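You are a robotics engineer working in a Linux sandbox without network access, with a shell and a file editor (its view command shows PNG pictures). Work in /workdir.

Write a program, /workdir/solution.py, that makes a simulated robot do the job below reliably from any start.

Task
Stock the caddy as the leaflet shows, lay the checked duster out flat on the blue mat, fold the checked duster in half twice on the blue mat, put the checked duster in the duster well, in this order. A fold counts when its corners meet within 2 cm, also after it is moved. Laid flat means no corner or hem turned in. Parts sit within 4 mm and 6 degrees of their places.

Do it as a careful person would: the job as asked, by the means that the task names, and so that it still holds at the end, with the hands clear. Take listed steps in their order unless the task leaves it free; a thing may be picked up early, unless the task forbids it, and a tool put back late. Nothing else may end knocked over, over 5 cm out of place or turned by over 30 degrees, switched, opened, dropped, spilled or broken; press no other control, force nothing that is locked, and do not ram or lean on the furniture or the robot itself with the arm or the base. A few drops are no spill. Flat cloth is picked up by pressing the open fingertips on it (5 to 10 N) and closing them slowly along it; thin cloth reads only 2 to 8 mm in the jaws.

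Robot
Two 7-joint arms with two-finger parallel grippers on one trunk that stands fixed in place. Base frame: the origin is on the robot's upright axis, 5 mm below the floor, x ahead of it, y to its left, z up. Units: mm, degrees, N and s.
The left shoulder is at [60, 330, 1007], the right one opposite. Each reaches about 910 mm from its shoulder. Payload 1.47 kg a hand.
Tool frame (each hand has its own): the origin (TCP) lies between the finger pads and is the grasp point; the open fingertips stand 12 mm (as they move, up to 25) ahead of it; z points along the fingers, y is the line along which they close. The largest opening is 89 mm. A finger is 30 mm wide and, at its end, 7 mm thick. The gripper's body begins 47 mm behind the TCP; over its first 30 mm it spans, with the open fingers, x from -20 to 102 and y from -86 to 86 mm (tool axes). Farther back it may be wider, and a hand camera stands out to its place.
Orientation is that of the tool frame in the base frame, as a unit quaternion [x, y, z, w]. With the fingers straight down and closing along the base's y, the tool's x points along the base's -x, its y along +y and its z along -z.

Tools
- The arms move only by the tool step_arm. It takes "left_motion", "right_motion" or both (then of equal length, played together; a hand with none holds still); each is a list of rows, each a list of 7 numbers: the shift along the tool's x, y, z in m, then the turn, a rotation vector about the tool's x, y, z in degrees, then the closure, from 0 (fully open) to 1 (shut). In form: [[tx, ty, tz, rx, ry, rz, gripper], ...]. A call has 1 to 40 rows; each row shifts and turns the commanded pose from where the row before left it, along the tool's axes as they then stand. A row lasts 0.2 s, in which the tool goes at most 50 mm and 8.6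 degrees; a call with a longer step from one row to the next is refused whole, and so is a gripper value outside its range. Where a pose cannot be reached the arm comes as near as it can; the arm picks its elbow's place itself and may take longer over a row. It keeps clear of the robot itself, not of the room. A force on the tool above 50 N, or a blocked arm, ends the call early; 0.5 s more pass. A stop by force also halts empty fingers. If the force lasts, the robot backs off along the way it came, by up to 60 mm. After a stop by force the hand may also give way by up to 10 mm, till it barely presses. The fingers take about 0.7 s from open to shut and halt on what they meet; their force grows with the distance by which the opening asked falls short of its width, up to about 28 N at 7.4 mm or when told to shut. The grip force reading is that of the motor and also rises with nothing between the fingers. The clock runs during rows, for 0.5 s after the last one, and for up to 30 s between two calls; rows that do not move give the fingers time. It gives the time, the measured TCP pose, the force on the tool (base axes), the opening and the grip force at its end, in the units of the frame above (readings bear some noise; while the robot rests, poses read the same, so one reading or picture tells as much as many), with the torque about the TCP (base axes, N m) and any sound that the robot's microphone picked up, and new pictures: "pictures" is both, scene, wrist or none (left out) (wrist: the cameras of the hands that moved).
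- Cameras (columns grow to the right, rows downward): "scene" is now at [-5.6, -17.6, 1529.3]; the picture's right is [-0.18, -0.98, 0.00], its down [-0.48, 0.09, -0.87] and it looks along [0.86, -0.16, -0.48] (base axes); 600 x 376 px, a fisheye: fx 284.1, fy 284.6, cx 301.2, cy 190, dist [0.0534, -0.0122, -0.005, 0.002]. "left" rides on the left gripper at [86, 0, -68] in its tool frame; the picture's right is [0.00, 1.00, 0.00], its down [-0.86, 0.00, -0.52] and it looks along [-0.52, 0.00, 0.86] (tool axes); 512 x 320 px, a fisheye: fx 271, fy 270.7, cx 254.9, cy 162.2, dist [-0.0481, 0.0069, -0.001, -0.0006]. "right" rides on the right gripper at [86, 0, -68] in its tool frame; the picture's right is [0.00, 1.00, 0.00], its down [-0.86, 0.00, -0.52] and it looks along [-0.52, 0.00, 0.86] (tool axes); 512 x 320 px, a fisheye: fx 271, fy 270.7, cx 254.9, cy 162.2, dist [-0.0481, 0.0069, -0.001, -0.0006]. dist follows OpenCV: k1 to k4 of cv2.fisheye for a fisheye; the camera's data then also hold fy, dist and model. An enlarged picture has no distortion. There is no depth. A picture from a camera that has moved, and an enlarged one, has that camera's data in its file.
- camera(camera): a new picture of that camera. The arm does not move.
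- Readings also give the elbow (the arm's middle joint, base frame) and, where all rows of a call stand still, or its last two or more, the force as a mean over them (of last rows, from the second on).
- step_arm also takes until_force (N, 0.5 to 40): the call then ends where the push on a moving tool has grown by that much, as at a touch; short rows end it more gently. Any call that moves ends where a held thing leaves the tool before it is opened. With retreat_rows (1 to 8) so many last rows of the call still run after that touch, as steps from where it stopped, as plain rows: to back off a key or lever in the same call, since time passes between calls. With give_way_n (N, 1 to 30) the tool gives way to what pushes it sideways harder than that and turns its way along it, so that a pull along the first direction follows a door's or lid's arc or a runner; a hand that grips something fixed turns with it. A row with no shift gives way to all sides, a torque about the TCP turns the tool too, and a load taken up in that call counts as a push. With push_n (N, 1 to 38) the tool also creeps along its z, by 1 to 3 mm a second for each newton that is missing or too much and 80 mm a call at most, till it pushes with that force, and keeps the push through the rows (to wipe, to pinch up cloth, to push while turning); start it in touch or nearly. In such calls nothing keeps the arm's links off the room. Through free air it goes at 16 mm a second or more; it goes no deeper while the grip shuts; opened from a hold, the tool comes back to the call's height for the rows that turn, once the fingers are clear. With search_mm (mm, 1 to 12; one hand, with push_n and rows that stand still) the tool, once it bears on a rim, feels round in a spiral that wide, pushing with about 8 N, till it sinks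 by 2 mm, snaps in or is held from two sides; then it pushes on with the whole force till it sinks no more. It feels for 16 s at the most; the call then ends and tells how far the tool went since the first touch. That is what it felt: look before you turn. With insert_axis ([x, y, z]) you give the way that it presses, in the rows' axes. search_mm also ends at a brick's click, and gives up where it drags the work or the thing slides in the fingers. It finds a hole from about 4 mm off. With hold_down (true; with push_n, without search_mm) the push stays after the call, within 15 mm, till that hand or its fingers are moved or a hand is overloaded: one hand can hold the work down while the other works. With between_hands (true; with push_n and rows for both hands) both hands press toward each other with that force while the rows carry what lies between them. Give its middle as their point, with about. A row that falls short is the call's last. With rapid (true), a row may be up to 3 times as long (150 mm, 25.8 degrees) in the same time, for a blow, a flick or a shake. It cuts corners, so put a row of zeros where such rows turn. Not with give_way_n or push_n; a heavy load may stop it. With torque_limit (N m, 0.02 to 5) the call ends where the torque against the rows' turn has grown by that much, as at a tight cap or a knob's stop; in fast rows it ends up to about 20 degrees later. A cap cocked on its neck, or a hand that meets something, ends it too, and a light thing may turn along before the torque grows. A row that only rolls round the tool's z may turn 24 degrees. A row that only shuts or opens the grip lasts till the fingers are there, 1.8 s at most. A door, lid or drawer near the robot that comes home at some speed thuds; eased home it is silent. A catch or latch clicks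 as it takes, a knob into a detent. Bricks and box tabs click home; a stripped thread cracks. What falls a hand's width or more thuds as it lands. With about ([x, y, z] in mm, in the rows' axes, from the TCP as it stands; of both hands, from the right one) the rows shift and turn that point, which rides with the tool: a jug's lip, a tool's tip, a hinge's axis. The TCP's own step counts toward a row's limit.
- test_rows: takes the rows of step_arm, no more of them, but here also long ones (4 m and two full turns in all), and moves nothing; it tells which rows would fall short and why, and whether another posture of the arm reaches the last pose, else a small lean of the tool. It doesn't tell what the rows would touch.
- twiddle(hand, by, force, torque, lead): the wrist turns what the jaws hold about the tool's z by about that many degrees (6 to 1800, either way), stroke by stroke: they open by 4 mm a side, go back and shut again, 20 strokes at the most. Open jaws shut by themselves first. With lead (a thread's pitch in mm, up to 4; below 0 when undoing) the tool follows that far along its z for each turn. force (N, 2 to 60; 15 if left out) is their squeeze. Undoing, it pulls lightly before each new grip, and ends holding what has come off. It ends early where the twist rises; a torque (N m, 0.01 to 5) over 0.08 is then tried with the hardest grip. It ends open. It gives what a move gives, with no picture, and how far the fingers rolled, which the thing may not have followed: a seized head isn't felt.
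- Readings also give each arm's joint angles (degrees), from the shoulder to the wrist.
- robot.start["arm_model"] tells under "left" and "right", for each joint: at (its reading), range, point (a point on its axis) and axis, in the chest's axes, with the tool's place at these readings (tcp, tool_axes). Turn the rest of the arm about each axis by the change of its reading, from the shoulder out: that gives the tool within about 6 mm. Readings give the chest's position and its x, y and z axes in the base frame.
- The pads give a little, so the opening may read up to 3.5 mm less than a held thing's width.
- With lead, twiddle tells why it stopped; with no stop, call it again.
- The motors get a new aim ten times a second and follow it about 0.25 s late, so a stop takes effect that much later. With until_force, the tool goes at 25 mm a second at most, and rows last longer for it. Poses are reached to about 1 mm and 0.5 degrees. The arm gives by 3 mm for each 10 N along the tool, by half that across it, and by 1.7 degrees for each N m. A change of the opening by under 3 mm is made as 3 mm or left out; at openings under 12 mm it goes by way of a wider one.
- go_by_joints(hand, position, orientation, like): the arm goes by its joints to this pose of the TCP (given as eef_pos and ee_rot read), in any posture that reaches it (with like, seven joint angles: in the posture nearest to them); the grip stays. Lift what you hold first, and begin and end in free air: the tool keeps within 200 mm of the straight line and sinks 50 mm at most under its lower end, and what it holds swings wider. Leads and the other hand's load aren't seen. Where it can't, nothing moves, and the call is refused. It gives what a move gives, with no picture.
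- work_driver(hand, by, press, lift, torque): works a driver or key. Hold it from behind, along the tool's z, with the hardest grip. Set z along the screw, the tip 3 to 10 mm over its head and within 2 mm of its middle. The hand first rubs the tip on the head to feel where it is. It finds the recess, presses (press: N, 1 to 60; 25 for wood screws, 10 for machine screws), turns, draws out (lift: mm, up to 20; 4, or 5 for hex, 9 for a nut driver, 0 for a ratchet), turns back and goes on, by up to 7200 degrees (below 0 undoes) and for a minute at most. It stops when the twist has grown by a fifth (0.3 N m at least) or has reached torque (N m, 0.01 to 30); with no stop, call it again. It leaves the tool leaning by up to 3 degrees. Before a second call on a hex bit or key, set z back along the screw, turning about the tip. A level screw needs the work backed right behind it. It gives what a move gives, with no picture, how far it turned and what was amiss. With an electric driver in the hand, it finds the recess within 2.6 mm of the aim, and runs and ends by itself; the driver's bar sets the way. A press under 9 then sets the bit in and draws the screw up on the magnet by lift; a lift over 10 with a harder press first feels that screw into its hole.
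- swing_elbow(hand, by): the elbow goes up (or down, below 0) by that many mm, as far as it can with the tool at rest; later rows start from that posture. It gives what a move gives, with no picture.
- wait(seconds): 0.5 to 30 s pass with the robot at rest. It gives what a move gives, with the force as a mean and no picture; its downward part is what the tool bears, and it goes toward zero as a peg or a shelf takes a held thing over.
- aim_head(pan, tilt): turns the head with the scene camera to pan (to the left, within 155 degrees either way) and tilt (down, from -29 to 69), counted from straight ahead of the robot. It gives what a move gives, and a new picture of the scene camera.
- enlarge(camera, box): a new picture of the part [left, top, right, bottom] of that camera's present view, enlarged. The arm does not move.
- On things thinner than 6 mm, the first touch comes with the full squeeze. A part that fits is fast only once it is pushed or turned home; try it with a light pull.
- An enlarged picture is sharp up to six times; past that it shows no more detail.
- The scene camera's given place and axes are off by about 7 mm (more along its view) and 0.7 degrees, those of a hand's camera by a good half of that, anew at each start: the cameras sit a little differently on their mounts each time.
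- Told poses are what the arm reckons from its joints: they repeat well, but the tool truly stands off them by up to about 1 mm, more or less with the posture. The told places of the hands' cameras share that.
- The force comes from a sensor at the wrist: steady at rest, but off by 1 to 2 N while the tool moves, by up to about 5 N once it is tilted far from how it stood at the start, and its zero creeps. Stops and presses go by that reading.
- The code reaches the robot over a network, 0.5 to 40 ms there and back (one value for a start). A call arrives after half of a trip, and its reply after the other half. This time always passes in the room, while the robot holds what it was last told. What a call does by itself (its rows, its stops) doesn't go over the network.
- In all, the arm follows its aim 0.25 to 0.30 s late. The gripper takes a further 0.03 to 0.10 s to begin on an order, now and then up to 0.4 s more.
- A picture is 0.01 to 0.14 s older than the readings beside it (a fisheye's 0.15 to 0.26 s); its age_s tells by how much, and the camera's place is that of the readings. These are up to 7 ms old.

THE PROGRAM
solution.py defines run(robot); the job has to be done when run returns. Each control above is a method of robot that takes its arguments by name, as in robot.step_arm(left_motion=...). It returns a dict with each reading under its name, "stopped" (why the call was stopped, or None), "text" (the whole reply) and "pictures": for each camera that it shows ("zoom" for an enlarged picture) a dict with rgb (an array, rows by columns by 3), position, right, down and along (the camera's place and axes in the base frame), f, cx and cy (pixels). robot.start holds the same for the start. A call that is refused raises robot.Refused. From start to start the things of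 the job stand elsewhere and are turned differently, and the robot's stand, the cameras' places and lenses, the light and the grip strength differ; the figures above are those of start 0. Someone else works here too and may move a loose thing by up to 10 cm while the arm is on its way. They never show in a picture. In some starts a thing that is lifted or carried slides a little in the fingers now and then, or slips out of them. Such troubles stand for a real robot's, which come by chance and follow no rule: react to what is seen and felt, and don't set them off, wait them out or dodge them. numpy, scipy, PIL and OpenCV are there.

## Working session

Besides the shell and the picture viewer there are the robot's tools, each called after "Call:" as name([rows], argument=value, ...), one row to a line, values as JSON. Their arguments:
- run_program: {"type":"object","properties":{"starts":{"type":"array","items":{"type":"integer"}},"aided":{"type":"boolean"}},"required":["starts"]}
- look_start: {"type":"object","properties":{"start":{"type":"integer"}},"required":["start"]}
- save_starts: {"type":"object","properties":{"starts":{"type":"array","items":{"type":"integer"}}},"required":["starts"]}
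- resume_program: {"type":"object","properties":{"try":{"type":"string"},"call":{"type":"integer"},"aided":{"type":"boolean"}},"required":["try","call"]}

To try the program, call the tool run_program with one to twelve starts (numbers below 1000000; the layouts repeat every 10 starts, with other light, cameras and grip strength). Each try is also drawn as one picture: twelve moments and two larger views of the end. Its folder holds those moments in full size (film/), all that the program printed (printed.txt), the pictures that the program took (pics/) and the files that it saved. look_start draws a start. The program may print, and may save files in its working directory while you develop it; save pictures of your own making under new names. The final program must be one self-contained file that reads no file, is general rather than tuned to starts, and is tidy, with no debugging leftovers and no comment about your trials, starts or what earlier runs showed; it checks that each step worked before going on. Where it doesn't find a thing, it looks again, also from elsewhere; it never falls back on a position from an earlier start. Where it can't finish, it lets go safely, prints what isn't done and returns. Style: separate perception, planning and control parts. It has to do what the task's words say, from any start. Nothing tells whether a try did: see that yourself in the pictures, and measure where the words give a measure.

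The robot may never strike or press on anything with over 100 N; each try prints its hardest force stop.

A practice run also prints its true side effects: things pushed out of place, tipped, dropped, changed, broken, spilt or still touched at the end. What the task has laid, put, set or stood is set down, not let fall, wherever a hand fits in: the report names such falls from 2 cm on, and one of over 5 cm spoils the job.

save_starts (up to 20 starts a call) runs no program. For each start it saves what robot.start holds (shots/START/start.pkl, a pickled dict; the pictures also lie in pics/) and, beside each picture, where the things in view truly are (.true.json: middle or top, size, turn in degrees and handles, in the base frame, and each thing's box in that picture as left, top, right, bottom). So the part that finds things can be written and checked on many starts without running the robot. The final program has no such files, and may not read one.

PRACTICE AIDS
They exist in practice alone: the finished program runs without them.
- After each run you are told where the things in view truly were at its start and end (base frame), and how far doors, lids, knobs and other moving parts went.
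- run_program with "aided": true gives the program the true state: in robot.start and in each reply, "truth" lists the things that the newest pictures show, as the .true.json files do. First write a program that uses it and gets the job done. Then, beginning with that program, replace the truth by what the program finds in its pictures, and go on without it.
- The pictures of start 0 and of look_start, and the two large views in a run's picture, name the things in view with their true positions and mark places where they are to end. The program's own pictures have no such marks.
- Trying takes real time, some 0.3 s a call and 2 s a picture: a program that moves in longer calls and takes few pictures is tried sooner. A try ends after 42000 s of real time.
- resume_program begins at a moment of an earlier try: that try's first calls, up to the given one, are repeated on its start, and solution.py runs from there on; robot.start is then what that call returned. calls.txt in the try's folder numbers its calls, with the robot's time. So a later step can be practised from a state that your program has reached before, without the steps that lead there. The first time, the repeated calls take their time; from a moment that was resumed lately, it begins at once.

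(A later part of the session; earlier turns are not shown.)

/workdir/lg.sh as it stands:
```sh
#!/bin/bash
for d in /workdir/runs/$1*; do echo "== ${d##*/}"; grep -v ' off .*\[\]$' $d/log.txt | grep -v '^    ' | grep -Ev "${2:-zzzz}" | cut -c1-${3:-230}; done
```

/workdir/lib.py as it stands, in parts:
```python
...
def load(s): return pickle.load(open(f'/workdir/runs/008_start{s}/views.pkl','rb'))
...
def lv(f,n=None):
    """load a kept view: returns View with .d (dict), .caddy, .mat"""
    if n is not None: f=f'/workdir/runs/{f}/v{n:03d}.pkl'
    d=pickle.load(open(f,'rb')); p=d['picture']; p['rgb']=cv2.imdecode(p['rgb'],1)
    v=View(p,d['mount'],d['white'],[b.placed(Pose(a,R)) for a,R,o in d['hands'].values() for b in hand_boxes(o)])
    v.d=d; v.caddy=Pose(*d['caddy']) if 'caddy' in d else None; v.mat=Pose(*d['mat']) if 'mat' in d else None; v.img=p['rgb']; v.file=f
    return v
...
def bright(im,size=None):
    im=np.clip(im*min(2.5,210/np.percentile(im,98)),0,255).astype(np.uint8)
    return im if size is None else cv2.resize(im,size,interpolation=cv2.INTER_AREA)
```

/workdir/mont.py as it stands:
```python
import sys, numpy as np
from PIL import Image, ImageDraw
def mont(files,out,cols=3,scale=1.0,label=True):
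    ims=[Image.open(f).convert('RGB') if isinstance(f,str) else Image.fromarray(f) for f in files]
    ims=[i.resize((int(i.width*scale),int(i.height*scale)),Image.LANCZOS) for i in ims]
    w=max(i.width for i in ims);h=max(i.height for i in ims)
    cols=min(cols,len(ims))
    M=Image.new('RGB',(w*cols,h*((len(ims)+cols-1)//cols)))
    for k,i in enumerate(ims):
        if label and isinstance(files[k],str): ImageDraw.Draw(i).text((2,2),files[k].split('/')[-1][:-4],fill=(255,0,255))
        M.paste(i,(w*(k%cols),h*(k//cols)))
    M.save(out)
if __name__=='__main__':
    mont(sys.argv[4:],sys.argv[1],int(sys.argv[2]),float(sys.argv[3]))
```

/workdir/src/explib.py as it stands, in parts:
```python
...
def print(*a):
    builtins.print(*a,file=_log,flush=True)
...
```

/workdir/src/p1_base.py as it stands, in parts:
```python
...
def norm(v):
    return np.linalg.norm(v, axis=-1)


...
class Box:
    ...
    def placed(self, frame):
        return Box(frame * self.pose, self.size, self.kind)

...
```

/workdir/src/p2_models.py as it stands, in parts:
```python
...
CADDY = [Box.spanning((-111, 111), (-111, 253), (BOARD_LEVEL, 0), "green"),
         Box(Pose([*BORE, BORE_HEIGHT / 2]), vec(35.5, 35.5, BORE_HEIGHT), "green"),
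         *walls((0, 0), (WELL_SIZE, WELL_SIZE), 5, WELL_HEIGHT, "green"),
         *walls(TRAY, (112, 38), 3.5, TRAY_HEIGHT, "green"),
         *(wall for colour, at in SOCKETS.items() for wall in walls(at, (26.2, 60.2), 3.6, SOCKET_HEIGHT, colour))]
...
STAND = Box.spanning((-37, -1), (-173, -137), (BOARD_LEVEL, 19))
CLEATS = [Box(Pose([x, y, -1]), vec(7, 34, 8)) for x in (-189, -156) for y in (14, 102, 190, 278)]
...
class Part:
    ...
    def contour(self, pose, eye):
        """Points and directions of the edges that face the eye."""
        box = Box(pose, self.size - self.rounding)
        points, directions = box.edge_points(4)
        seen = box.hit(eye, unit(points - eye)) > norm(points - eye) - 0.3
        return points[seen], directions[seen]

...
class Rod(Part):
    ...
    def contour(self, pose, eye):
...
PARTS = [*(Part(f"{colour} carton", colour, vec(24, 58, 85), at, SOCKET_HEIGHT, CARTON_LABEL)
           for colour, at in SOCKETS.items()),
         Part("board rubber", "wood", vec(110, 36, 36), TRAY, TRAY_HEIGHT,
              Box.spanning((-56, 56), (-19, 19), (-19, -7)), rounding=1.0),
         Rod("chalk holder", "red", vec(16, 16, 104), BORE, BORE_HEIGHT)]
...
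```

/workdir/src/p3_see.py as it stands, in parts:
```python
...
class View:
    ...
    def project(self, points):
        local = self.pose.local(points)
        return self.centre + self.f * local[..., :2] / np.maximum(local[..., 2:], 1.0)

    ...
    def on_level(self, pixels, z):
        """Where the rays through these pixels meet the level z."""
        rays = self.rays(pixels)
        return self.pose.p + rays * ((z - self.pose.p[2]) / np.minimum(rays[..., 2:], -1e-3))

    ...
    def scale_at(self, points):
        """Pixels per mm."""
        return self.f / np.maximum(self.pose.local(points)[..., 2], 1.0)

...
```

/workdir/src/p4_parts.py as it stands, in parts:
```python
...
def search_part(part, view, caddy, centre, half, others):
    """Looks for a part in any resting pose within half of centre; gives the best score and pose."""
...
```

View /workdir/tmp/a.png

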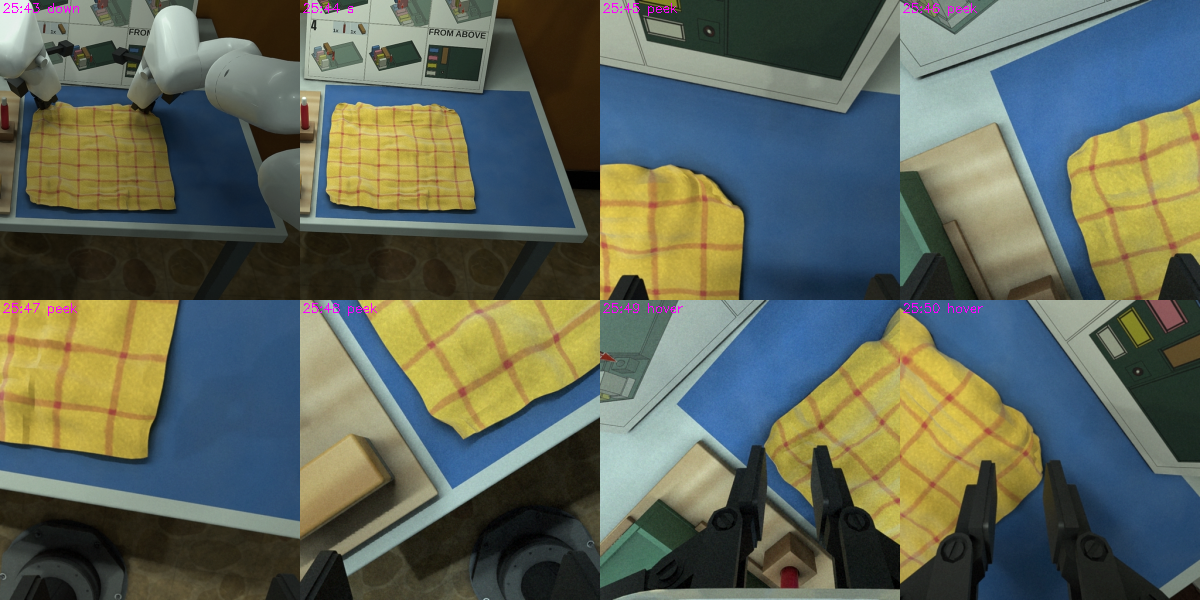

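```bash
cd /workdir && for s in 20 23 29; do ./lg.sh 035_start$s 'pair|down|restore|hands|head' 170 | cut -d' ' -f2- | head -42; done
```

```text
035_start20
t40 LOOK 12 share 0.27 [181 108 121 248] rag 23 | [[-7,42,1],[-80,17,17],[28,-151,1],[55,27,3]] open 0.25 top 56
t40 foot 145.00 105.00 215.00
t41 LOOK 13 share 0.27 [181 106 121 248] rag 23 | [[-7,42,1],[-80,17,17],[28,-151,1],[55,27,3]] open 0.25 top 56
t54 gather 14 [[right [-35.5  24.3] [75.  0.  0.] 41 2.90]] [[-2.   0.5  7.4]]
t64 LOOK 15 share 0.39 [109 288 213 166] rag 19 | [[-132,101,1],[-67,-53,95],[-70,87,4],[-27,147,1]] open 0.34 top 96
t77 gather 16 [[left [-45.3 134.9] [-2. 24. -1.] 41 1.60]] [[0.  1.7 6.8]]
t85 width 265.00 [-0.2  2.2 -0.3] [1.60 2.90]
t99 LOOK 18 share 0.76 [221 275 193 295] rag 8 | [[3,173,2],[70,-78,20],[-122,-74,1],[-90,221,1]] open 0.68 top 21
t105 TROUBLE <run_path>.Trouble: the duster has been moved
t113 LOOK 20 share 0.76 [221 275 193 295] rag 8 | [[3,173,2],[70,-78,20],[-122,-74,1],[-90,221,1]] open 0.68 top 21
t119 TROUBLE <run_path>.Trouble: the duster has been moved
t126 LOOK 22 share 0.76 [221 275 193 295] rag 8 | [[3,173,2],[70,-78,20],[-122,-74,1],[-90,221,1]] open 0.68 top 21
t132 TROUBLE <run_path>.Trouble: the duster has been moved
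t140 LOOK 24 share 0.76 [221 275 193 295] rag 8 | [[3,173,2],[70,-78,20],[-122,-74,1],[-90,221,1]] open 0.68 top 21
t146 TROUBLE <run_path>.Trouble: the duster has been moved
t154 LOOK 26 share 0.76 [221 275 193 295] rag 8 | [[3,173,2],[70,-78,20],[-122,-74,1],[-90,221,1]] open 0.68 top 21
t160 TROUBLE <run_path>.Trouble: the duster has been moved
t167 LOOK 28 share 0.76 [221 275 193 295] rag 8 | [[3,173,2],[70,-78,20],[-122,-74,1],[-90,221,1]] open 0.68 top 21
t173 TROUBLE <run_path>.Trouble: the duster has been moved
t181 LOOK 30 share 0.76 [221 275 193 295] rag 8 | [[3,173,2],[70,-78,20],[-122,-74,1],[-90,221,1]] open 0.68 top 21
t187 TROUBLE <run_path>.Trouble: the duster has been moved
t194 LOOK 32 share 0.76 [221 275 193 295] rag 8 | [[3,173,2],[70,-78,20],[-122,-74,1],[-90,221,1]] open 0.68 top 21
t200 TROUBLE <run_path>.Trouble: the duster has been moved
t208 LOOK 34 share 0.76 [221 275 193 295] rag 8 | [[3,173,2],[70,-78,20],[-122,-74,1],[-90,221,1]] open 0.68 top 21
t214 TROUBLE <run_path>.Trouble: the duster has been moved
t222 LOOK 36 share 0.76 [221 275 193 295] rag 8 | [[3,173,2],[70,-78,20],[-122,-74,1],[-90,221,1]] open 0.68 top 21
t227 TROUBLE <run_path>.Trouble: the duster has been moved
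t235 LOOK 38 share 0.76 [221 275 193 295] rag 8 | [[3,173,2],[70,-78,20],[-122,-74,1],[-90,221,1]] open 0.68 top 21
t241 TROUBLE <run_path>.Trouble: the duster has been moved
t249 LOOK 40 share 0.76 [221 275 193 295] rag 8 | [[3,173,2],[70,-78,20],[-122,-74,1],[-90,221,1]] open 0.68 top 21
t254 TROUBLE <run_path>.Trouble: the duster has been moved
t262 LOOK 42 share 0.76 [221 275 193 295] rag 8 | [[3,173,2],[70,-78,20],[-122,-74,1],[-90,221,1]] open 0.68 top 21
t268 TROUBLE <run_path>.Trouble: the duster has been moved
t276 LOOK 44 share 0.76 [221 275 193 295] rag 8 | [[3,173,2],[70,-78,20],[-122,-74,1],[-90,221,1]] open 0.68 top 21
t281 TROUBLE <run_path>.Trouble: the duster has been moved
t289 LOOK 46 share 0.76 [221 275 193 295] rag 8 | [[3,173,2],[70,-78,20],[-122,-74,1],[-90,221,1]] open 0.68 top 21
t295 TROUBLE <run_path>.Trouble: the duster has been moved
t298 TROUBLE the duster does not lie flat
t303 LOOK 48 share 0.76 [221 275 193 295] rag 8 | [[3,173,2],[70,-78,20],[-122,-74,1],[-90,221,1]] open 0.68 top 21
t309 TROUBLE <run_path>.Trouble: the duster has been moved
t317 LOOK 50 share 0.76 [221 275 193 295] rag 8 | [[3,173,2],[70,-78,20],[-122,-74,1],[-90,221,1]] open 0.68 top 21
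035_start23
t33    off left [ 540.  600. 1100.    0.    0.    0.] 128.45 10.26 56.08 [-38.00 53.40 69.10 42.90 128.40 -93.80 -176.30] [left hand out of reach, approached as far a
t43 LOOK 12 share 0.25 [144 100 154 241] rag 29 | [[46,59,2],[-23,-1,18],[119,-73,2],[126,40,2]] open 0.24 top 63
t43 foot 190.00 115 215.00
t45 LOOK 13 share 0.25 [146 100 154 241] rag 30 | [[46,59,2],[-23,-1,18],[119,-73,2],[126,40,2]] open 0.24 top 63
t57 gather 14 [[right [ 8.7 23. ] [82.  0.  0.] 41 3.60]] [[-1.8 -0.2  7.5]]
t68 LOOK 15 share 0.30 [145 236 156 169] rag 40 | [[-38,6,3],[-84,-47,95],[-82,87,2],[-64,97,2]] open 0.27 top 98
t81 gather 16 [[left [-117.3   74.1] [10.  4.  1.] 41 2.30]] [[0.  1.4 6.8]]
t88 width 212.29 [-0.3  1.  -0.2] [2.30 3.60]
t104 LOOK 18 share 0.56 [125 229 266 269] rag 13 | [[1,-28,5],[86,-42,2],[131,194,15],[-120,142,3]] open 0.49 top 37
t117 gather 19 [[left [-87.3 134.6] [-105.    0.    0.] 41 2.30]] [[ 1.  -1.2  5.4]]
t126 gather 20 [[right [ 13.3 -28.6] [-3.  0.  0.] 41 2.30]] [[ 0.1 -2.5  7.3]]
t132 width 197.48 [-0.1  1.6 -0.1] [2.30 2.30]
t148 LOOK 22 share 0.88 [287 253 282 255] rag 7 | [[100,14,26],[-139,-62,37],[-171,176,2],[100,188,14]] open 0.82 top 37
t162 gather 23 [[left [-152.3  167.4] [-119.    0.    0.] 27 0.00]] [[-1.3 -0.1  6.7]]
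t173 gather 24 [[left [-142.6  160. ] [-119.    0.    0.] 31 2.00]] [[-1.1  0.7  7.3]]
t181 gather 25 [[right [-121.3  -64.5] [140.   0.   0.] 27 2.00]] [[-0.9 -2.4  7.1]]
t189 width 272.07 [-0.3  1.1 -0.2] [2.00 1.70]
t202 LOOK 27 share 0.98 [287 275 275 293] rag 6 | [[-161,-63,4],[130,-47,2],[121,203,11],[-152,214,2]] open 0.92 top 18
t206 peek 29 [[[125.6 -54.1] -4.53] [[111.5 209.4] 17.16]]
t209 peek 31 [[[-158.4  -60.4] 2.36] [[-149.   218.7] 10.70]]
t220 gather 32 [[left [ 99.8 198.3] [-58.  24. -37.] 27 2.00]] [[4.  1.  6.8]]
t222    STOPPED: stopped in row 6 (right hand): the force on the tool passed its limit at 56 N (the readings are from after the stop); the commanded pose is now the 
t222 TROUBLE <run_path>.Trouble: a move was stopped in row 6 (right hand): the force on the tool passed its limit at 56 N (the readings are from after the stop); the
t229    off right [ 540. -590. 1100.    0.    0.    0.] 3.07 0.58 60.00 [-21.20 15.50 -9.20 76.10 2.80 88.70 -30.50] [stops so far: 1, the hardest at 56 N]
t229 LOOK 34 share 0.97 [289 280 273 280] rag 8 | [[-158,-63,4],[133,-46,2],[122,201,13],[-154,215,2]] open 0.9 top 16
t233 peek 36 [[[127.5 -55.7] -4.83] [[105.4 211.9] 19.25]]
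t235 TROUBLE <run_path>.Trouble: the duster has been moved
t242 LOOK 39 share 0.97 [289 280 273 280] rag 8 | [[-158,-63,4],[133,-46,2],[122,201,13],[-154,215,2]] open 0.9 top 16
t245 peek 41 [[[127.8 -54.8] -4.45] [[105. 212.] 19.42]]
t248 TROUBLE <run_path>.Trouble: the duster has been moved
t256 LOOK 44 share 0.97 [289 281 273 280] rag 8 | [[-158,-63,4],[133,-46,2],[122,201,13],[-154,215,2]] open 0.9 top 16
t264    STOPPED: stopped in row 8 (left hand): the force on the tool passed its limit at 51 N (the readings are from after the stop); the commanded pose is now the m
t264 TROUBLE <run_path>.Trouble: a move was stopped in row 8 (left hand): the force on the tool passed its limit at 51 N (the readings are from after the stop); the 
t272 LOOK 46 share 0.95 [289 278 272 278] rag 13 | [[-158,-63,4],[133,-46,2],[122,201,13],[-138,205,2]] open 0.87 top 23
t289 gather 47 [[left [-145.2  -46.2] [-41.  18. -16.] 27 0.30]] [[-3.  -1.9  6. ]]
t301 gather 48 [[left [-133.1  -39.8] [-41.  18. -16.] 31 1.70]] [[-2.3  0.   7.5]]
t309 gather 49 [[right [116.4 -44.1] [49. 16. 18.] 27 0.00]] [[ 1.6 -1.9  6.3]]
t321 gather 50 [[right [114.5 -28.3] [49. 16. 18.] 31 2.30]] [[ 1.2 -2.   6.4]]
t330 width 268.90 [-0.3  0.5 -0.4] [1.70 2.30]
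t345 LOOK 52 share 1.01 [285 289 296 286] rag 10 | [[108,198,13],[105,-74,16],[-133,-104,2],[-162,173,12]] open 0.93 top 16
t348 peek 54 [[[116.3 -76.7] 12.72] [[109.1 189.3] 14.50]]
035_start29
t36 LOOK 12 share 0.34 [141 175 137 242] rag 17 | [[60,14,1],[-18,-16,7],[126,-133,1],[125,12,1]] open 0.3 top 60
t36 foot 190.00 115 163.95
t37 LOOK 13 share 0.34 [141 176 137 242] rag 17 | [[60,14,1],[-18,-16,7],[126,-133,1],[125,12,1]] open 0.3 top 60
t50 gather 14 [[right [ 16.4 -19. ] [90. -0.  8.] 41 3.80]] [[-1.9  0.2  6.9]]
t62 LOOK 15 share 0.35 [190 254 164 130] rag 42 | [[-104,124,1],[-66,-56,95],[-63,103,19],[-41,110,2]] open 0.29 top 103
t74 gather 16 [[left [-35.1 115.2] [10.  0.  0.] 41 10.80]] [[-0.3  1.2  6.5]]
t81 width 235.16 [-0.4  1.6  0.3] [10.80 3.80]
t99 LOOK 18 share 0.71 [229 263 198 283] rag 24 | [[78,172,3],[94,-52,26],[-65,-77,1],[18,166,1]] open 0.63 top 39
t114 gather 19 [[left [ 39.  176.2] [-160.    4.    1.] 41 2.10]] [[-0.4  1.   7. ]]
t123 gather 20 [[right [-40.7 -54.6] [141.   0.   0.] 41 2.10]] [[-0.8 -1.5  7.2]]
t131 width 277.78 [-0.3  1.4  0.2] [2.10 1.80]
t145 LOOK 22 share 0.96 [287 291 270 284] rag 20 | [[-111,185,1],[-157,-69,15],[105,-130,16],[138,113,40]] open 0.89 top 39
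t160 gather 23 [[left [-95.4 172.7] [-128.    0.    0.] 27 1.80]] [[-1.6  0.3  6.6]]
t168 gather 24 [[right [-135.5  -69.1] [139.   0.   0.] 27 2.10]] [[-0.3 -1.2  6.2]]
t176 width 282.28 [-0.9  1.6  0.3] [1.80 2.10]
t191 LOOK 26 share 1.01 [295 283 282 287] rag 5 | [[107,147,18],[126,-128,10],[-154,-138,1],[-169,135,1]] open 0.93 top 17
t195 peek 28 [[[ 121.3 -123.5] 10.02] [[104.9 135.2] 19.38]]
t198 peek 30 [[[-155.7 -142.9] 7.95] [[-167.   132.7] 5.73]]
t210 gather 31 [[left [ 95.1 124.2] [-38.  19. -15.] 27 2.10]] [[0.2 1.5 7.5]]
t218 gather 32 [[right [ 111.5 -111.1] [38. 19. 15.] 27 1.80]] [[ 0.6 -1.2  6.7]]
t224 width 241.08 [-0.5  1.5  0.3] [2.40 1.80]
t240 LOOK 34 share 1.02 [292 281 288 291] rag 6 | [[112,166,25],[113,-94,13],[-170,-95,1],[-164,183,1]] open 0.93 top 24
t244 peek 36 [[[105.3 -92.9] 11.91] [[105.1 157.2] 25.97]]
t247 peek 38 [[[-171.9 -100.4] 5.55] [[-162.4  180.6] 5.20]]
t258 gather 39 [[left [ 93.9 147.6] [-43.  15. -14.] 27 2.40]] [[1.3 1.3 6.4]]
t267 gather 40 [[right [ 94.8 -82.2] [48. 16. 18.] 27 2.40]] [[ 0.2 -1.6  6.9]]
t273 width 237.24 [-0.6  1.   0.5] [2.40 2.10]
t288 LOOK 42 share 1.01 [292 274 284 293] rag 8 | [[115,160,8],[117,-91,10],[-165,-94,1],[-160,185,1]] open 0.91 top 15
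t293 peek 44 [[[111.8 -89.2] 9.25] [[115.2 165.3] 14.17]]
t296 peek 46 [[[-167.2  -99.4] 5.37] [[-158.1  183.7] 4.66]]
t307 gather 47 [[left [101.3 156.5] [-43.  18. -16.] 27 1.80]] [[1.1 1.  6.5]]
t316 gather 48 [[right [101.7 -81.8] [49. 18. 21.] 27 2.40]] [[ 0.4 -1.5  7. ]]
t322 width 239.46 [-0.8  0.9 -0.1] [1.80 2.40]
t336 LOOK 50 share 1.01 [295 273 287 293] rag 6 | [[117,155,5],[117,-99,11],[-165,-108,1],[-164,172,1]] open 0.91 top 15
t340 peek 52 [[[113.1 -97.6] 10.73] [[118.5 160.8] 6.41]]
t342 peek 54 [[[-168.  -113.2] 6.16] [[-161.6  170.3] 4.97]]
t342 misfit 21.74
t354 gather 55 [[left [105.3 153.6] [-42.  18. -16.] 27 2.10]] [[0.9 1.4 6.9]]
t362 gather 56 [[right [101.5 -92.5] [50. 18. 21.] 27 2.40]] [[ 0.4 -1.8  6.5]]
t369 width 244.51 [-0.6  0.8  0.4] [2.10 2.40]
t382 LOOK 58 share 1.00 [298 273 280 293] rag 6 | [[119,151,3],[114,-103,11],[-169,-104,1],[-155,176,1]] open 0.93 top 13
```

```bash
cd /workdir && python3 - <<'E'
from lib import *
ims=[]
for r,ns in (('035_start20',(18,19)),('035_start23',(27,32,33,34,37,38,44,45)),):
    for n in ns:
        v=lv(r,n); im=bright(v.img,(300,300)); cv2.putText(im,f"{r[-2:]}:{n} {v.d['tag']} {v.d['name']}",(2,12),0,.45,(255,0,255),1); ims.append(im)
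mont(ims,'tmp/a.png',5)
E
grep -A12 'LOOK 18' runs/035_start20/log.txt | cut -c1-200 | head -8;  grep -B3 -A3 STOPPED runs/035_start23/log.txt | cut -c1-420 | head -20
```

```text
c51 t99 LOOK 18 share 0.76 [221 275 193 295] rag 8 | [[3,173,2],[70,-78,20],[-122,-74,1],[-90,221,1]] open 0.68 top 21
c51 t99    pair [[-124.  245.] [-115.  -76.]] 2.94 0.08
c51 t99    pair [[-119.  206.] [-115.  -76.]] 2.93 -0.06
c53 t105 TROUBLE <run_path>.Trouble: the duster has been moved
c57 t113 LOOK 20 share 0.76 [221 275 193 295] rag 8 | [[3,173,2],[70,-78,20],[-122,-74,1],[-90,221,1]] open 0.68 top 21
c57 t113    pair [[-123.  246.] [-115.  -76.]] 2.93 0.08
c57 t113    pair [[-119.  206.] [-115.  -76.]] 2.93 -0.05
c59 t119 TROUBLE <run_path>.Trouble: the duster has been moved
c105 t209    pair [[111. 209.] [126. -54.]] 0.42 0.01
c105 t209    pair [[-158.  -60.] [126. -54.]] -0.07 0.13
c111 t220 gather 32 [[left [ 99.8 198.3] [-58.  24. -37.] 27 2.00]] [[4.  1.  6.8]]
c113 t222    STOPPED: stopped in row 6 (right hand): the force on the tool passed its limit at 56 N (the readings are from after the stop); the commanded pose is now the me [[ 0.  -1.  -0.8]]
c113 t222 TROUBLE <run_path>.Trouble: a move was stopped in row 6 (right hand): the force on the tool passed its limit at 56 N (the readings are from after the stop); the commanded pose is now the measured one
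c117 t229    off right [ 540. -590. 1100.    0.    0.    0.] 3.07 0.58 60.00 [-21.20 15.50 -9.20 76.10 2.80 88.70 -30.50] [stops so far: 1, the hardest at 56 N]
c118 t229 LOOK 34 share 0.97 [289 280 273 280] rag 8 | [[-158,-63,4],[133,-46,2],[122,201,13],[-154,215,2]] open 0.9 top 16
--
c139 t256    pair [[-154.  214.] [130. 196.]] 3.19 0.22
c139 t256    pair [[131. 154.] [-154.  214.]] 3.05 0.32
c139 t256    pair [[-154.  214.] [131. 154.]] 3.05 0.12
c142 t264    STOPPED: stopped in row 8 (left hand): the force on the tool passed its limit at 51 N (the readings are from after the stop); the commanded pose is now the mea [[-0.4  0.2  3. ]]
c142 t264 TROUBLE <run_path>.Trouble: a move was stopped in row 8 (left hand): the force on the tool passed its limit at 51 N (the readings are from after the stop); the commanded pose is now the measured one
c146 t272 LOOK 46 share 0.95 [289 278 272 278] rag 13 | [[-158,-63,4],[133,-46,2],[122,201,13],[-138,205,2]] open 0.87 top 23
c146 t272    pair [[-151.  -62.] [146. -58.]] 3.42 0.16
```

View /workdir/tmp/a.png

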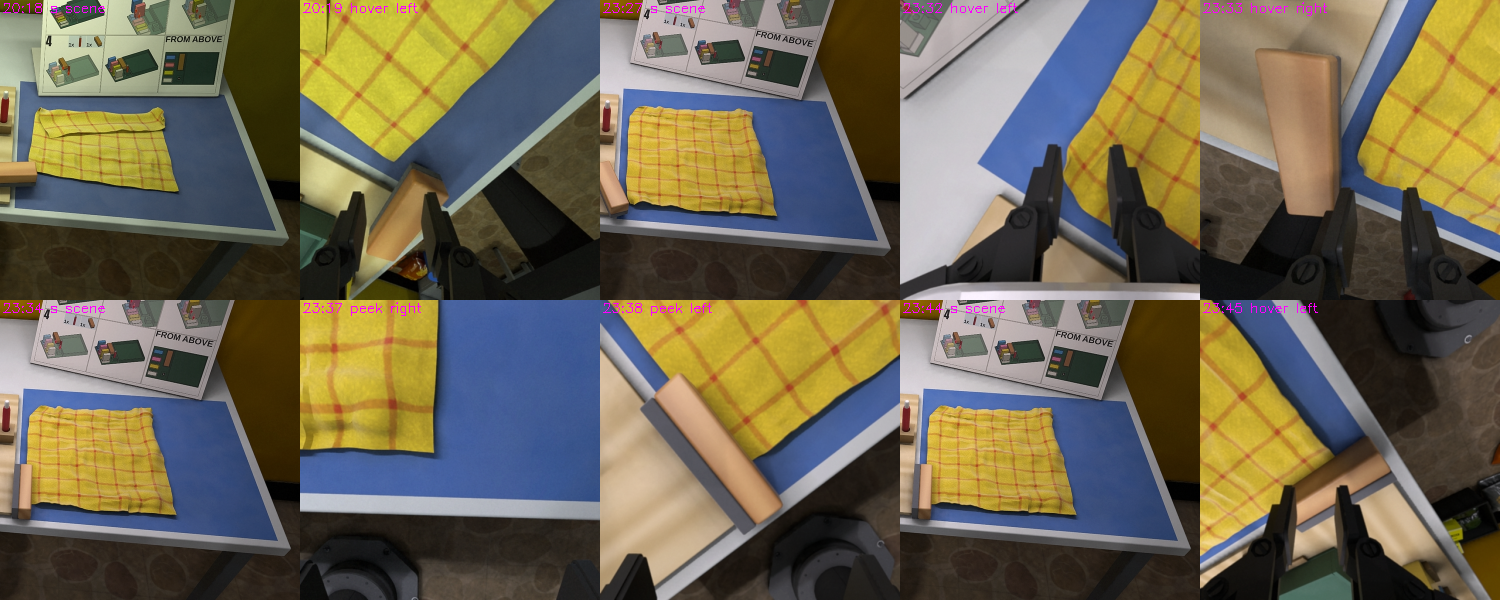

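```bash
cd /workdir
cat tmp/p.py; ls runs/010_start12; python3 - <<'E'
import pickle
d=pickle.load(open('/workdir/runs/035_start24/v009.pkl','rb'))
for t in d['truth']: print({k:v for k,v in t.items() if k not in('box','own_corners')})
E
```

```text
import sys; sys.path.insert(0,'/workdir')
from lib import *
ims=[]
for s in range(10):
    S=load(s); t=time.time(); w=tr(S,'duster well')[0]; caddy=Pose(w['top'],turn_z(w['yaw']+90)); m=tr(S,'blue mat')[0]; mat=Pose(m['top'],turn_z(m['yaw']+90))
    vs=[View(p) for p in S['tiles']]; wh=white_point(vs[1]); [v.balance(wh) for v in vs]
    v=vs[1]
    f=match_model(v,CADDY,'green',Pose([700,200,755]),(300,500),(0,),range(-15,16,2))
    f,sup=fit_model(v,f,CADDY_RIMS,prior=(30,30,3,5))
    P=np.vstack([b.corners() for b in CADDY]); u=v.project(f(P))
    def r(x): v.correct(x); return (v.project(caddy(P))-u).ravel()
    x=solve(r,np.zeros(6),(7,7,10,.7,.7,.7),1000); [q.correct(x) for q in vs]
    others=[b.placed(caddy) for b in CADDY+[STAND]+CLEATS]
    out=f'{s} {sup:.2f} '
    for part in PARTS:
        res=[search_part(part,v,caddy,v.on_level([300,300],caddy.p[2]+40),280,others) for v in vs]
        sc,pose=max(res,key=lambda r:r[0])
        T=min([t for t in S['truth'] if 'tilt' in t],key=lambda t:norm(pose.p-t['centre']))
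        out+=f"| {part.name[:5]} {sc:.2f} ({max([0]+[a for a,b in res if b is not None and norm(b.p-pose.p)>30]):.2f}) e{norm(pose.p-T['centre']):.1f} t{np.degrees(np.arccos(pose.R[2,2])):.0f}/{T['tilt']} "
    print(out,round(time.time()-t))
calls.txt
film
film.png
log.txt
pics
printed.txt
solution.py
v001.pkl
v002.pkl
v003.pkl
v004.pkl
v005.pkl
v006.pkl
v007.pkl
v008.pkl
v009.pkl
v010.pkl
v011.pkl
v012.pkl
v013.pkl
v014.pkl
{'name': 'chalk carton', 'centre': [520.0, 564.0, 801.0], 'size': [58.0, 24.0, 85.0], 'yaw': 79.0, 'tilt': 0, 'foot_top_z': [758.0, 843.0]}
{'name': 'chalk carton', 'centre': [561.0, 451.0, 801.0], 'size': [58.0, 24.0, 85.0], 'yaw': -90.0, 'tilt': 0, 'foot_top_z': [758.0, 843.0]}
{'name': 'chalk carton', 'centre': [553.0, 174.0, 801.0], 'size': [58.0, 24.0, 85.0], 'yaw': 165.0, 'tilt': 0, 'foot_top_z': [758.0, 843.0]}
{'name': 'chalk carton', 'centre': [562.0, 275.0, 801.0], 'size': [58.0, 24.0, 85.0], 'yaw': -90.0, 'tilt': 0, 'foot_top_z': [758.0, 843.0]}
{'name': 'board rubber', 'centre': [626.0, 75.0, 776.0], 'size': [36.0, 110.0, 36.0], 'yaw': 177.0, 'tilt': 11, 'foot_top_z': [747.0, 804.0]}
{'name': 'chalk holder', 'centre': [716.0, 105.0, 810.0], 'size': [16.0, 16.0, 104.0], 'yaw': -90.0, 'tilt': 0, 'foot_top_z': [758.0, 862.0]}
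{'name': 'checked duster', 'centre': [763.0, -196.0, 764.0], 'corners': [[765.0, -95.0, 757.0], [671.0, -176.0, 763.0], [776.0, -339.0, 753.0], [853.0, -241.0, 763.0]], 'top_z': 803.0, 'lies_open': 0.29}
{'name': 'blue mat', 'top': [705.0, -169.0, 747.0], 'size': [480.0, 380.0], 'yaw': -90.0}
{'name': 'duster well', 'top': [735.0, 260.0, 763.0], 'size': [210.0, 210.0], 'yaw': -90.0}
{'name': 'blackboard caddy', 'centre': [735.0, 331.0, 776.0], 'size': [364.0, 222.0, 35.0], 'yaw': -90.0, 'tilt': 0, 'foot_top_z': [758.0, 793.0]}
{'name': 'caddy kit board', 'centre': [687.0, 331.0, 765.0], 'size': [500.0, 340.0, 35.0], 'yaw': -90.0, 'tilt': 0, 'foot_top_z': [747.0, 782.0]}
{'name': 'school t-shirt', 'centre': [976.0, 278.0, 783.0], 'corners': [[1014.0, 363.0, 758.0], [867.0, 345.0, 751.0], [948.0, 177.0, 753.0], [1079.0, 215.0, 755.0]], 'top_z': 875.0, 'lies_open': 0.17, 'neck': [1068.0, 225.0, 749.0]}
{'name': 'blackboard set leaflet', 'centre': [1027.0, -139.0, 880.0], 'size': [420.0, 193.0, 265.0], 'yaw': -80.0, 'tilt': 0, 'foot_top_z': [747.0, 1013.0]}
```

```bash
cd /workdir && python3 - <<'E'
from lib import *
for n in range(1,15):
    v=lv('010_start12',n); print(n,v.d['name'],v.d['tag'],v.img.shape,round(v.f),v.d['mount'], v.caddy and v.caddy.p)
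ims=[]
for s in (12,14,17,18,19):
    for n in (12,13,14): ims.append(bright(lv(f'010_start{s}',n).img,(300,300)))
ims=[ims[3*i+j] for j in range(3) for i in range(5)]
mont(ims,'tmp/a.png',5)
E
tail -12 runs/010_start12/solution.py; cat runs/010_start1[249]/log.txt | cut -c1-200
```

```text
1 scene None (600, 600, 3) 431 [0. 0. 0. 0. 0. 0.] None
2 left None (512, 512, 3) 268 [0. 0. 0. 0. 0. 0.] [751.15 203.82 755.  ]
3 right None (512, 512, 3) 267 [0. 0. 0. 0. 0. 0.] [751.15 203.82 755.  ]
4 left None (512, 512, 3) 308 [0. 0. 0. 0. 0. 0.] [751.15 203.82 755.  ]
5 right None (512, 512, 3) 308 [0. 0. 0. 0. 0. 0.] [751.15 203.82 755.  ]
6 left None (512, 512, 3) 270 [0. 0. 0. 0. 0. 0.] [751.15 203.82 755.  ]
7 right None (512, 512, 3) 269 [0. 0. 0. 0. 0. 0.] [751.15 203.82 755.  ]
8 left None (512, 512, 3) 308 [0. 0. 0. 0. 0. 0.] [751.15 203.82 755.  ]
9 right None (512, 512, 3) 308 [0. 0. 0. 0. 0. 0.] [751.15 203.82 755.  ]
10 scene None (600, 600, 3) 1141 [0. 0. 0. 0. 0. 0.] [720.28 196.24 760.78]
11 scene None (600, 600, 3) 884 [0. 0. 0. 0. 0. 0.] [720.28 196.24 760.78]
12 scene None (600, 600, 3) 985 [-5.8   8.45 -5.06  0.1   0.46 -0.01] [720.28 196.24 760.78]
13 scene None (600, 600, 3) 1036 [-5.8   8.45 -5.06  0.1   0.46 -0.01] [720.28 196.24 760.78]
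14 scene None (600, 600, 3) 972 [-5.8   8.45 -5.06  0.1   0.46 -0.01] [720.28 196.24 760.78]
def guarded(main):
    def run(robot):
        try: main(Spy(robot))
        except Exception as e:
            log(traceback.format_exc()); builtins.print("EXC", repr(e)[:200])
    return run
@guarded
def run(robot):
    site = DEV["site"] = Site(robot)
    site.survey()
    for y in (330, -30, -390):
        site.cameras.look("scene", site.caddy([-70, y, 20]), 280)
c4 t10    off right [ 647.4 -263.1 1004.   -78.    10.4  -11.6] 3.94 0.59 110.17 [13.50 16.30 -2.50 93.60 -14.60 63.00 94.60] 
c15 t25 hands [0.99 0.76] {scene:[0. 0. 0. 0. 0. 0.] left:[-1.2 -2.  10.8 -0.1  0.1 -0.6] right:[2.7 0.6 2.8 0.  0.2 0. ]} [ 0.3  0.2 -1.2  0. ] [ 0.5 -0.1 -1.2 -0.5]
c18 t29 head 0.89 [-5.8  8.4 -5.1  0.1  0.5 -0. ]
c15 t25 hands [0.54 0.55] {scene:[0. 0. 0. 0. 0. 0.] left:[ 2.7  1.4 -8.9 -0.  -0.9 -0.9] right:[-2.9 -2.2 -1.7  0.4  0.4 -0.5]} [-0.9 -0.7  5.2  1.3] [0.5 1.8 5.2 0.5]
c19 t35    off right [ 651. -189. 1004.  -80.   10.  -12.] 3.05 0.24 85.95 [23.70 21.80 -6.60 85.40 -13.20 67.70 102.20] 
c30 t49 hands [0.98 0.96] {scene:[0. 0. 0. 0. 0. 0.] left:[-0.5  0.7 -1.8 -0.1 -0.6 -0.1] right:[-2.7 -3.3  5.4  0.5  0.3 -0.3]} [ 0.2  1.  -2.1  0.5] [ 1.5  1.8 -2.1  0.3]
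c33 t53 head 0.49 [  2.7  -0.9 -20.1  -0.6  -0.1  -0.1]
c36 t59    off left [663.9 359.4 955.  -74.   11.2 -10.9] 3.20 0.40 123.74 [-31.90 21.30 29.60 98.10 2.20 53.10 -80.30] 
c47 t74 hands [0.52 0.51] {scene:[  2.7  -0.9 -20.1  -0.6  -0.1  -0.1] left:[ 2.2  1.3 -9.6 -0.1 -0.6 -0.5] right:[-3.2 -2.  -1.8  0.4  0.4 -0.5]} [-2.4 -0.6  5.2  1. ] [0.4 2.1 5.2 0.5]
c48 t78 Traceback (most recent call last):
  File "solution.py", line 1013, in run
    try: main(Spy(robot))
         ~~~~^^^^^^^^^^^^
  File "solution.py", line 1020, in run
    site.survey()
    ~~~~~~~~~~~^^
  File "solution.py", line 927, in survey
    raise Trouble("the caddy and the mat were not found")
<run_path>.Trouble: the caddy and the mat were not found

c4 t10    off left [648.7 475.4 955.  -74.   11.2 -10.9] 3.21 0.36 111.18 [13.60 26.20 -39.30 92.90 34.00 63.80 -110.60] 
c15 t25 hands [0.99 0.92] {scene:[0. 0. 0. 0. 0. 0.] left:[-3.2 -1.6  5.4 -0.1  0.1 -0.2] right:[ 2.4  3.9  7.1 -0.5 -0.2  0.1]} [ 0.1  1.2 -0.4  0.6] [ 0.9 -0.6 -0.3  0.3]
c18 t29 head 0.72 [ 5.3  2.2  1.3 -0.2  0.4  0.5]
```

View /workdir/tmp/a.png

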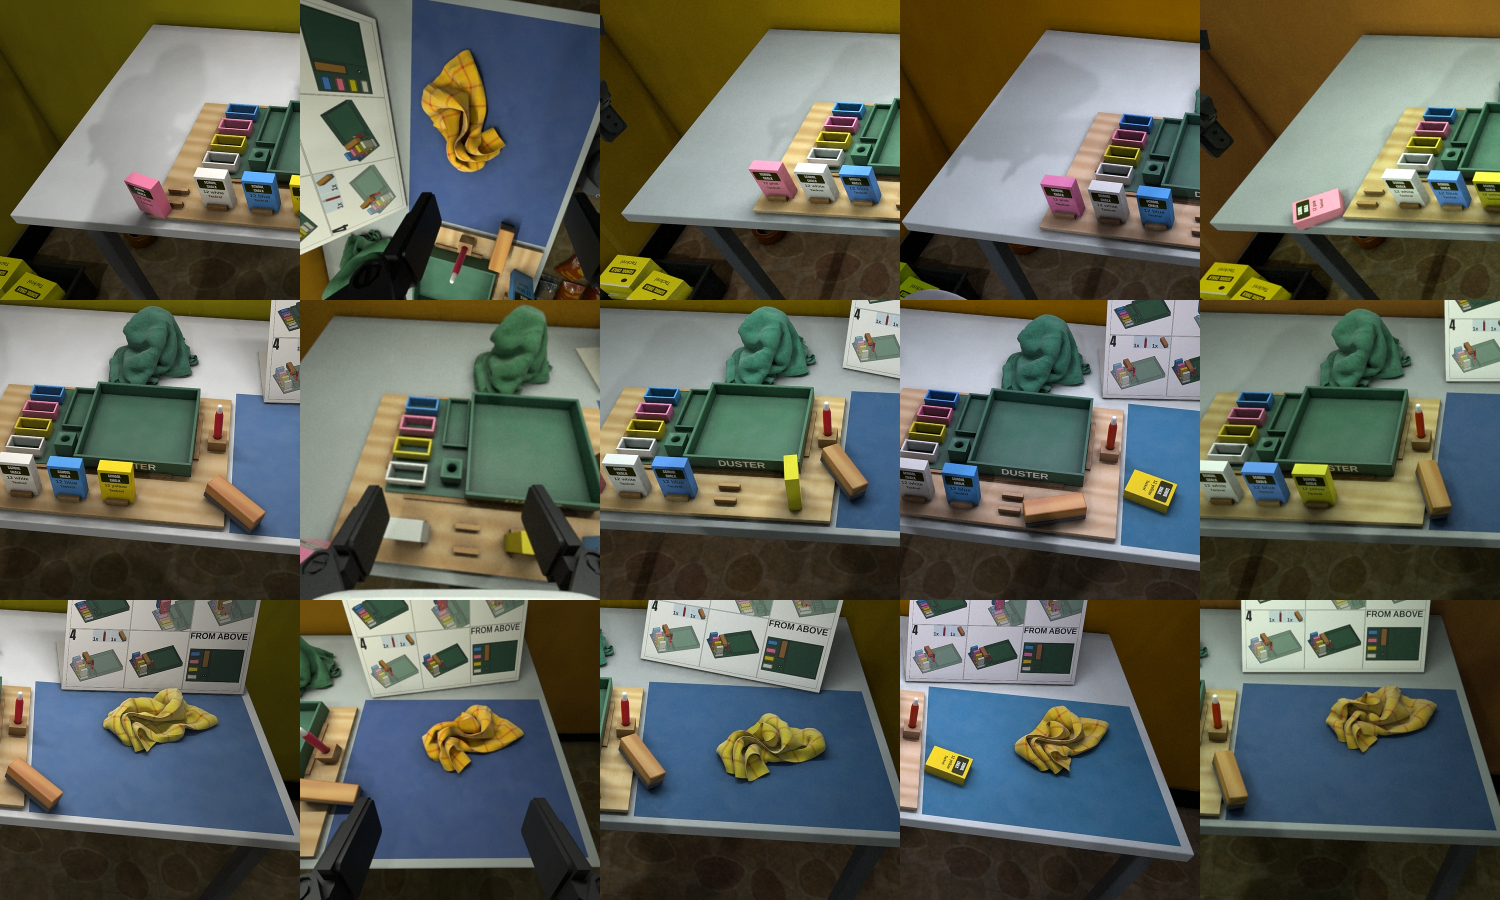

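```bash
cd /workdir && cat > tmp/p.py <<'E'
import sys; sys.path.insert(0,'/workdir')
from lib import *
def draw_part(v,part,pose,size=150,half=75):
    im=bright(v.img).copy(); k=3; u=v.project(pose.p); h=half*v.scale_at(pose.p)
    M=np.array([[size/2/h,0,size/2-u[0]*size/2/h],[0,size/2/h,size/2-u[1]*size/2/h]]); im=cv2.warpAffine(im,M,(size,size))
    for q in v.project(part.contour(pose,v.pose.p)[0])@M[:,:2].T+M[:,2]: cv2.circle(im,tuple((q*8).astype(int).tolist()),4,(0,255,0),-1,cv2.LINE_AA,3)
    return im
if __name__=='__main__':
  ims=[]
  for s in sys.argv[1:]:
    vs=[lv(f'010_start{s}',n) for n in (12,13,14)]; caddy=vs[0].caddy; t=time.time()
    truth=[t for v in vs for t in v.d['truth'] if 'tilt' in t]
    others=[b.placed(caddy) for b in CADDY+[STAND]+CLEATS]
    out=f'{s} '
    for part in PARTS:
        res=[(*search_part(part,v,caddy,v.on_level([300,300],caddy.p[2]+40),280,others),v) for v in vs]
        sc,pose,v=max(res,key=lambda r:r[0])
        T=min(truth,key=lambda t:norm(pose.p-t['centre']))
        out+=f"| {part.name[:5]} {sc:.2f} ({max([0]+[a for a,b,_ in res if b is not None and norm(b.p-pose.p)>30]):.2f}) e{norm(pose.p-T['centre']):.1f} t{np.degrees(np.arccos(pose.R[2,2])):.0f}/{T['tilt']} "
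        ims.append(draw_part(v,part,pose))
    print(out,round(time.time()-t),flush=True)
  n=len(ims)//6; mont([ims[6*i+j] for j in range(6) for i in range(n)],f'tmp/p{sys.argv[1]}.png',n)
E
(OMP_NUM_THREADS=1 python3 tmp/p.py 10 11 12 13 15 > tmp/o1 &  OMP_NUM_THREADS=1 python3 tmp/p.py 16 17 18 19 > tmp/o2; wait); cat tmp/o1 tmp/o2; python3 -c "
import cv2,numpy as np
cv2.imwrite('/workdir/tmp/a.png',np.hstack([cv2.imread('/workdir/tmp/p10.png'),cv2.imread('/workdir/tmp/p16.png')]))"
```

```text
10 | blue  0.90 (0.24) e6.3 t0/0 | pink  0.12 (0.07) e125.4 t0/0 | yello 0.54 (0.45) e284.3 t90/0 | white 0.87 (0.51) e6.4 t0/0 | board 0.66 (0.26) e74.7 t0/0 | chalk 0.57 (0.37) e91.4 t102/0  28
11 | blue  0.93 (0.10) e1.2 t0/0 | pink  0.93 (0.10) e1.3 t0/0 | yello 0.94 (0.22) e1.9 t0/0 | white 0.94 (0.33) e1.2 t0/0 | board 0.92 (0.46) e2.0 t0/0 | chalk 0.80 (0.06) e64.8 t90/0  31
12 | blue  0.94 (0.26) e1.0 t0/0 | pink  0.90 (0.09) e2.1 t0/0 | yello 0.95 (0.23) e1.0 t0/0 | white 0.88 (0.33) e1.7 t0/0 | board 0.84 (0.40) e2.1 t14/10 | chalk 0.80 (0.00) e67.4 t90/0  29
13 | blue  0.93 (0.14) e0.9 t0/0 | pink  0.83 (0.09) e1.0 t0/0 | yello 0.94 (0.21) e0.4 t0/0 | white 0.92 (0.36) e0.7 t0/0 | board 0.94 (0.23) e0.9 t0/0 | chalk 0.80 (0.24) e64.7 t90/0  28
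15 | blue  0.93 (0.19) e1.5 t0/0 | pink  0.50 (0.08) e1.9 t0/0 | yello 0.95 (0.26) e1.5 t0/0 | white 0.92 (0.30) e1.7 t0/0 | board 0.87 (0.63) e1.3 t0/0 | chalk 0.78 (0.01) e64.3 t90/0  27
16 | blue  0.90 (0.22) e1.3 t0/0 | pink  0.93 (0.10) e1.6 t0/0 | yello 0.38 (0.20) e253.3 t0/0 | white 0.94 (0.32) e1.4 t0/0 | board 0.90 (0.38) e0.7 t0/0 | chalk 0.81 (0.16) e66.9 t90/0  29
17 | blue  0.95 (0.35) e0.4 t0/0 | pink  0.84 (0.07) e1.4 t0/0 | yello 0.88 (0.33) e1.0 t1/0 | white 0.92 (0.21) e1.4 t0/0 | board 0.62 (0.51) e4.7 t0/11 | chalk 0.84 (0.15) e68.1 t90/0  29
18 | blue  0.92 (0.31) e2.1 t0/0 | pink  0.95 (0.09) e2.7 t0/0 | yello 0.94 (0.21) e2.6 t93/90 | white 0.93 (0.38) e2.3 t0/0 | board 0.89 (0.24) e2.3 t0/0 | chalk 0.75 (0.09) e65.3 t90/0  30
19 | blue  0.96 (0.06) e4.1 t0/0 | pink  0.17 (0.06) e38.0 t90/90 | yello 0.98 (0.16) e2.7 t0/0 | white 0.91 (0.22) e4.7 t0/0 | board 0.48 (0.37) e369.3 t12/0 | chalk 0.85 (0.00) e65.6 t90/0  28
```

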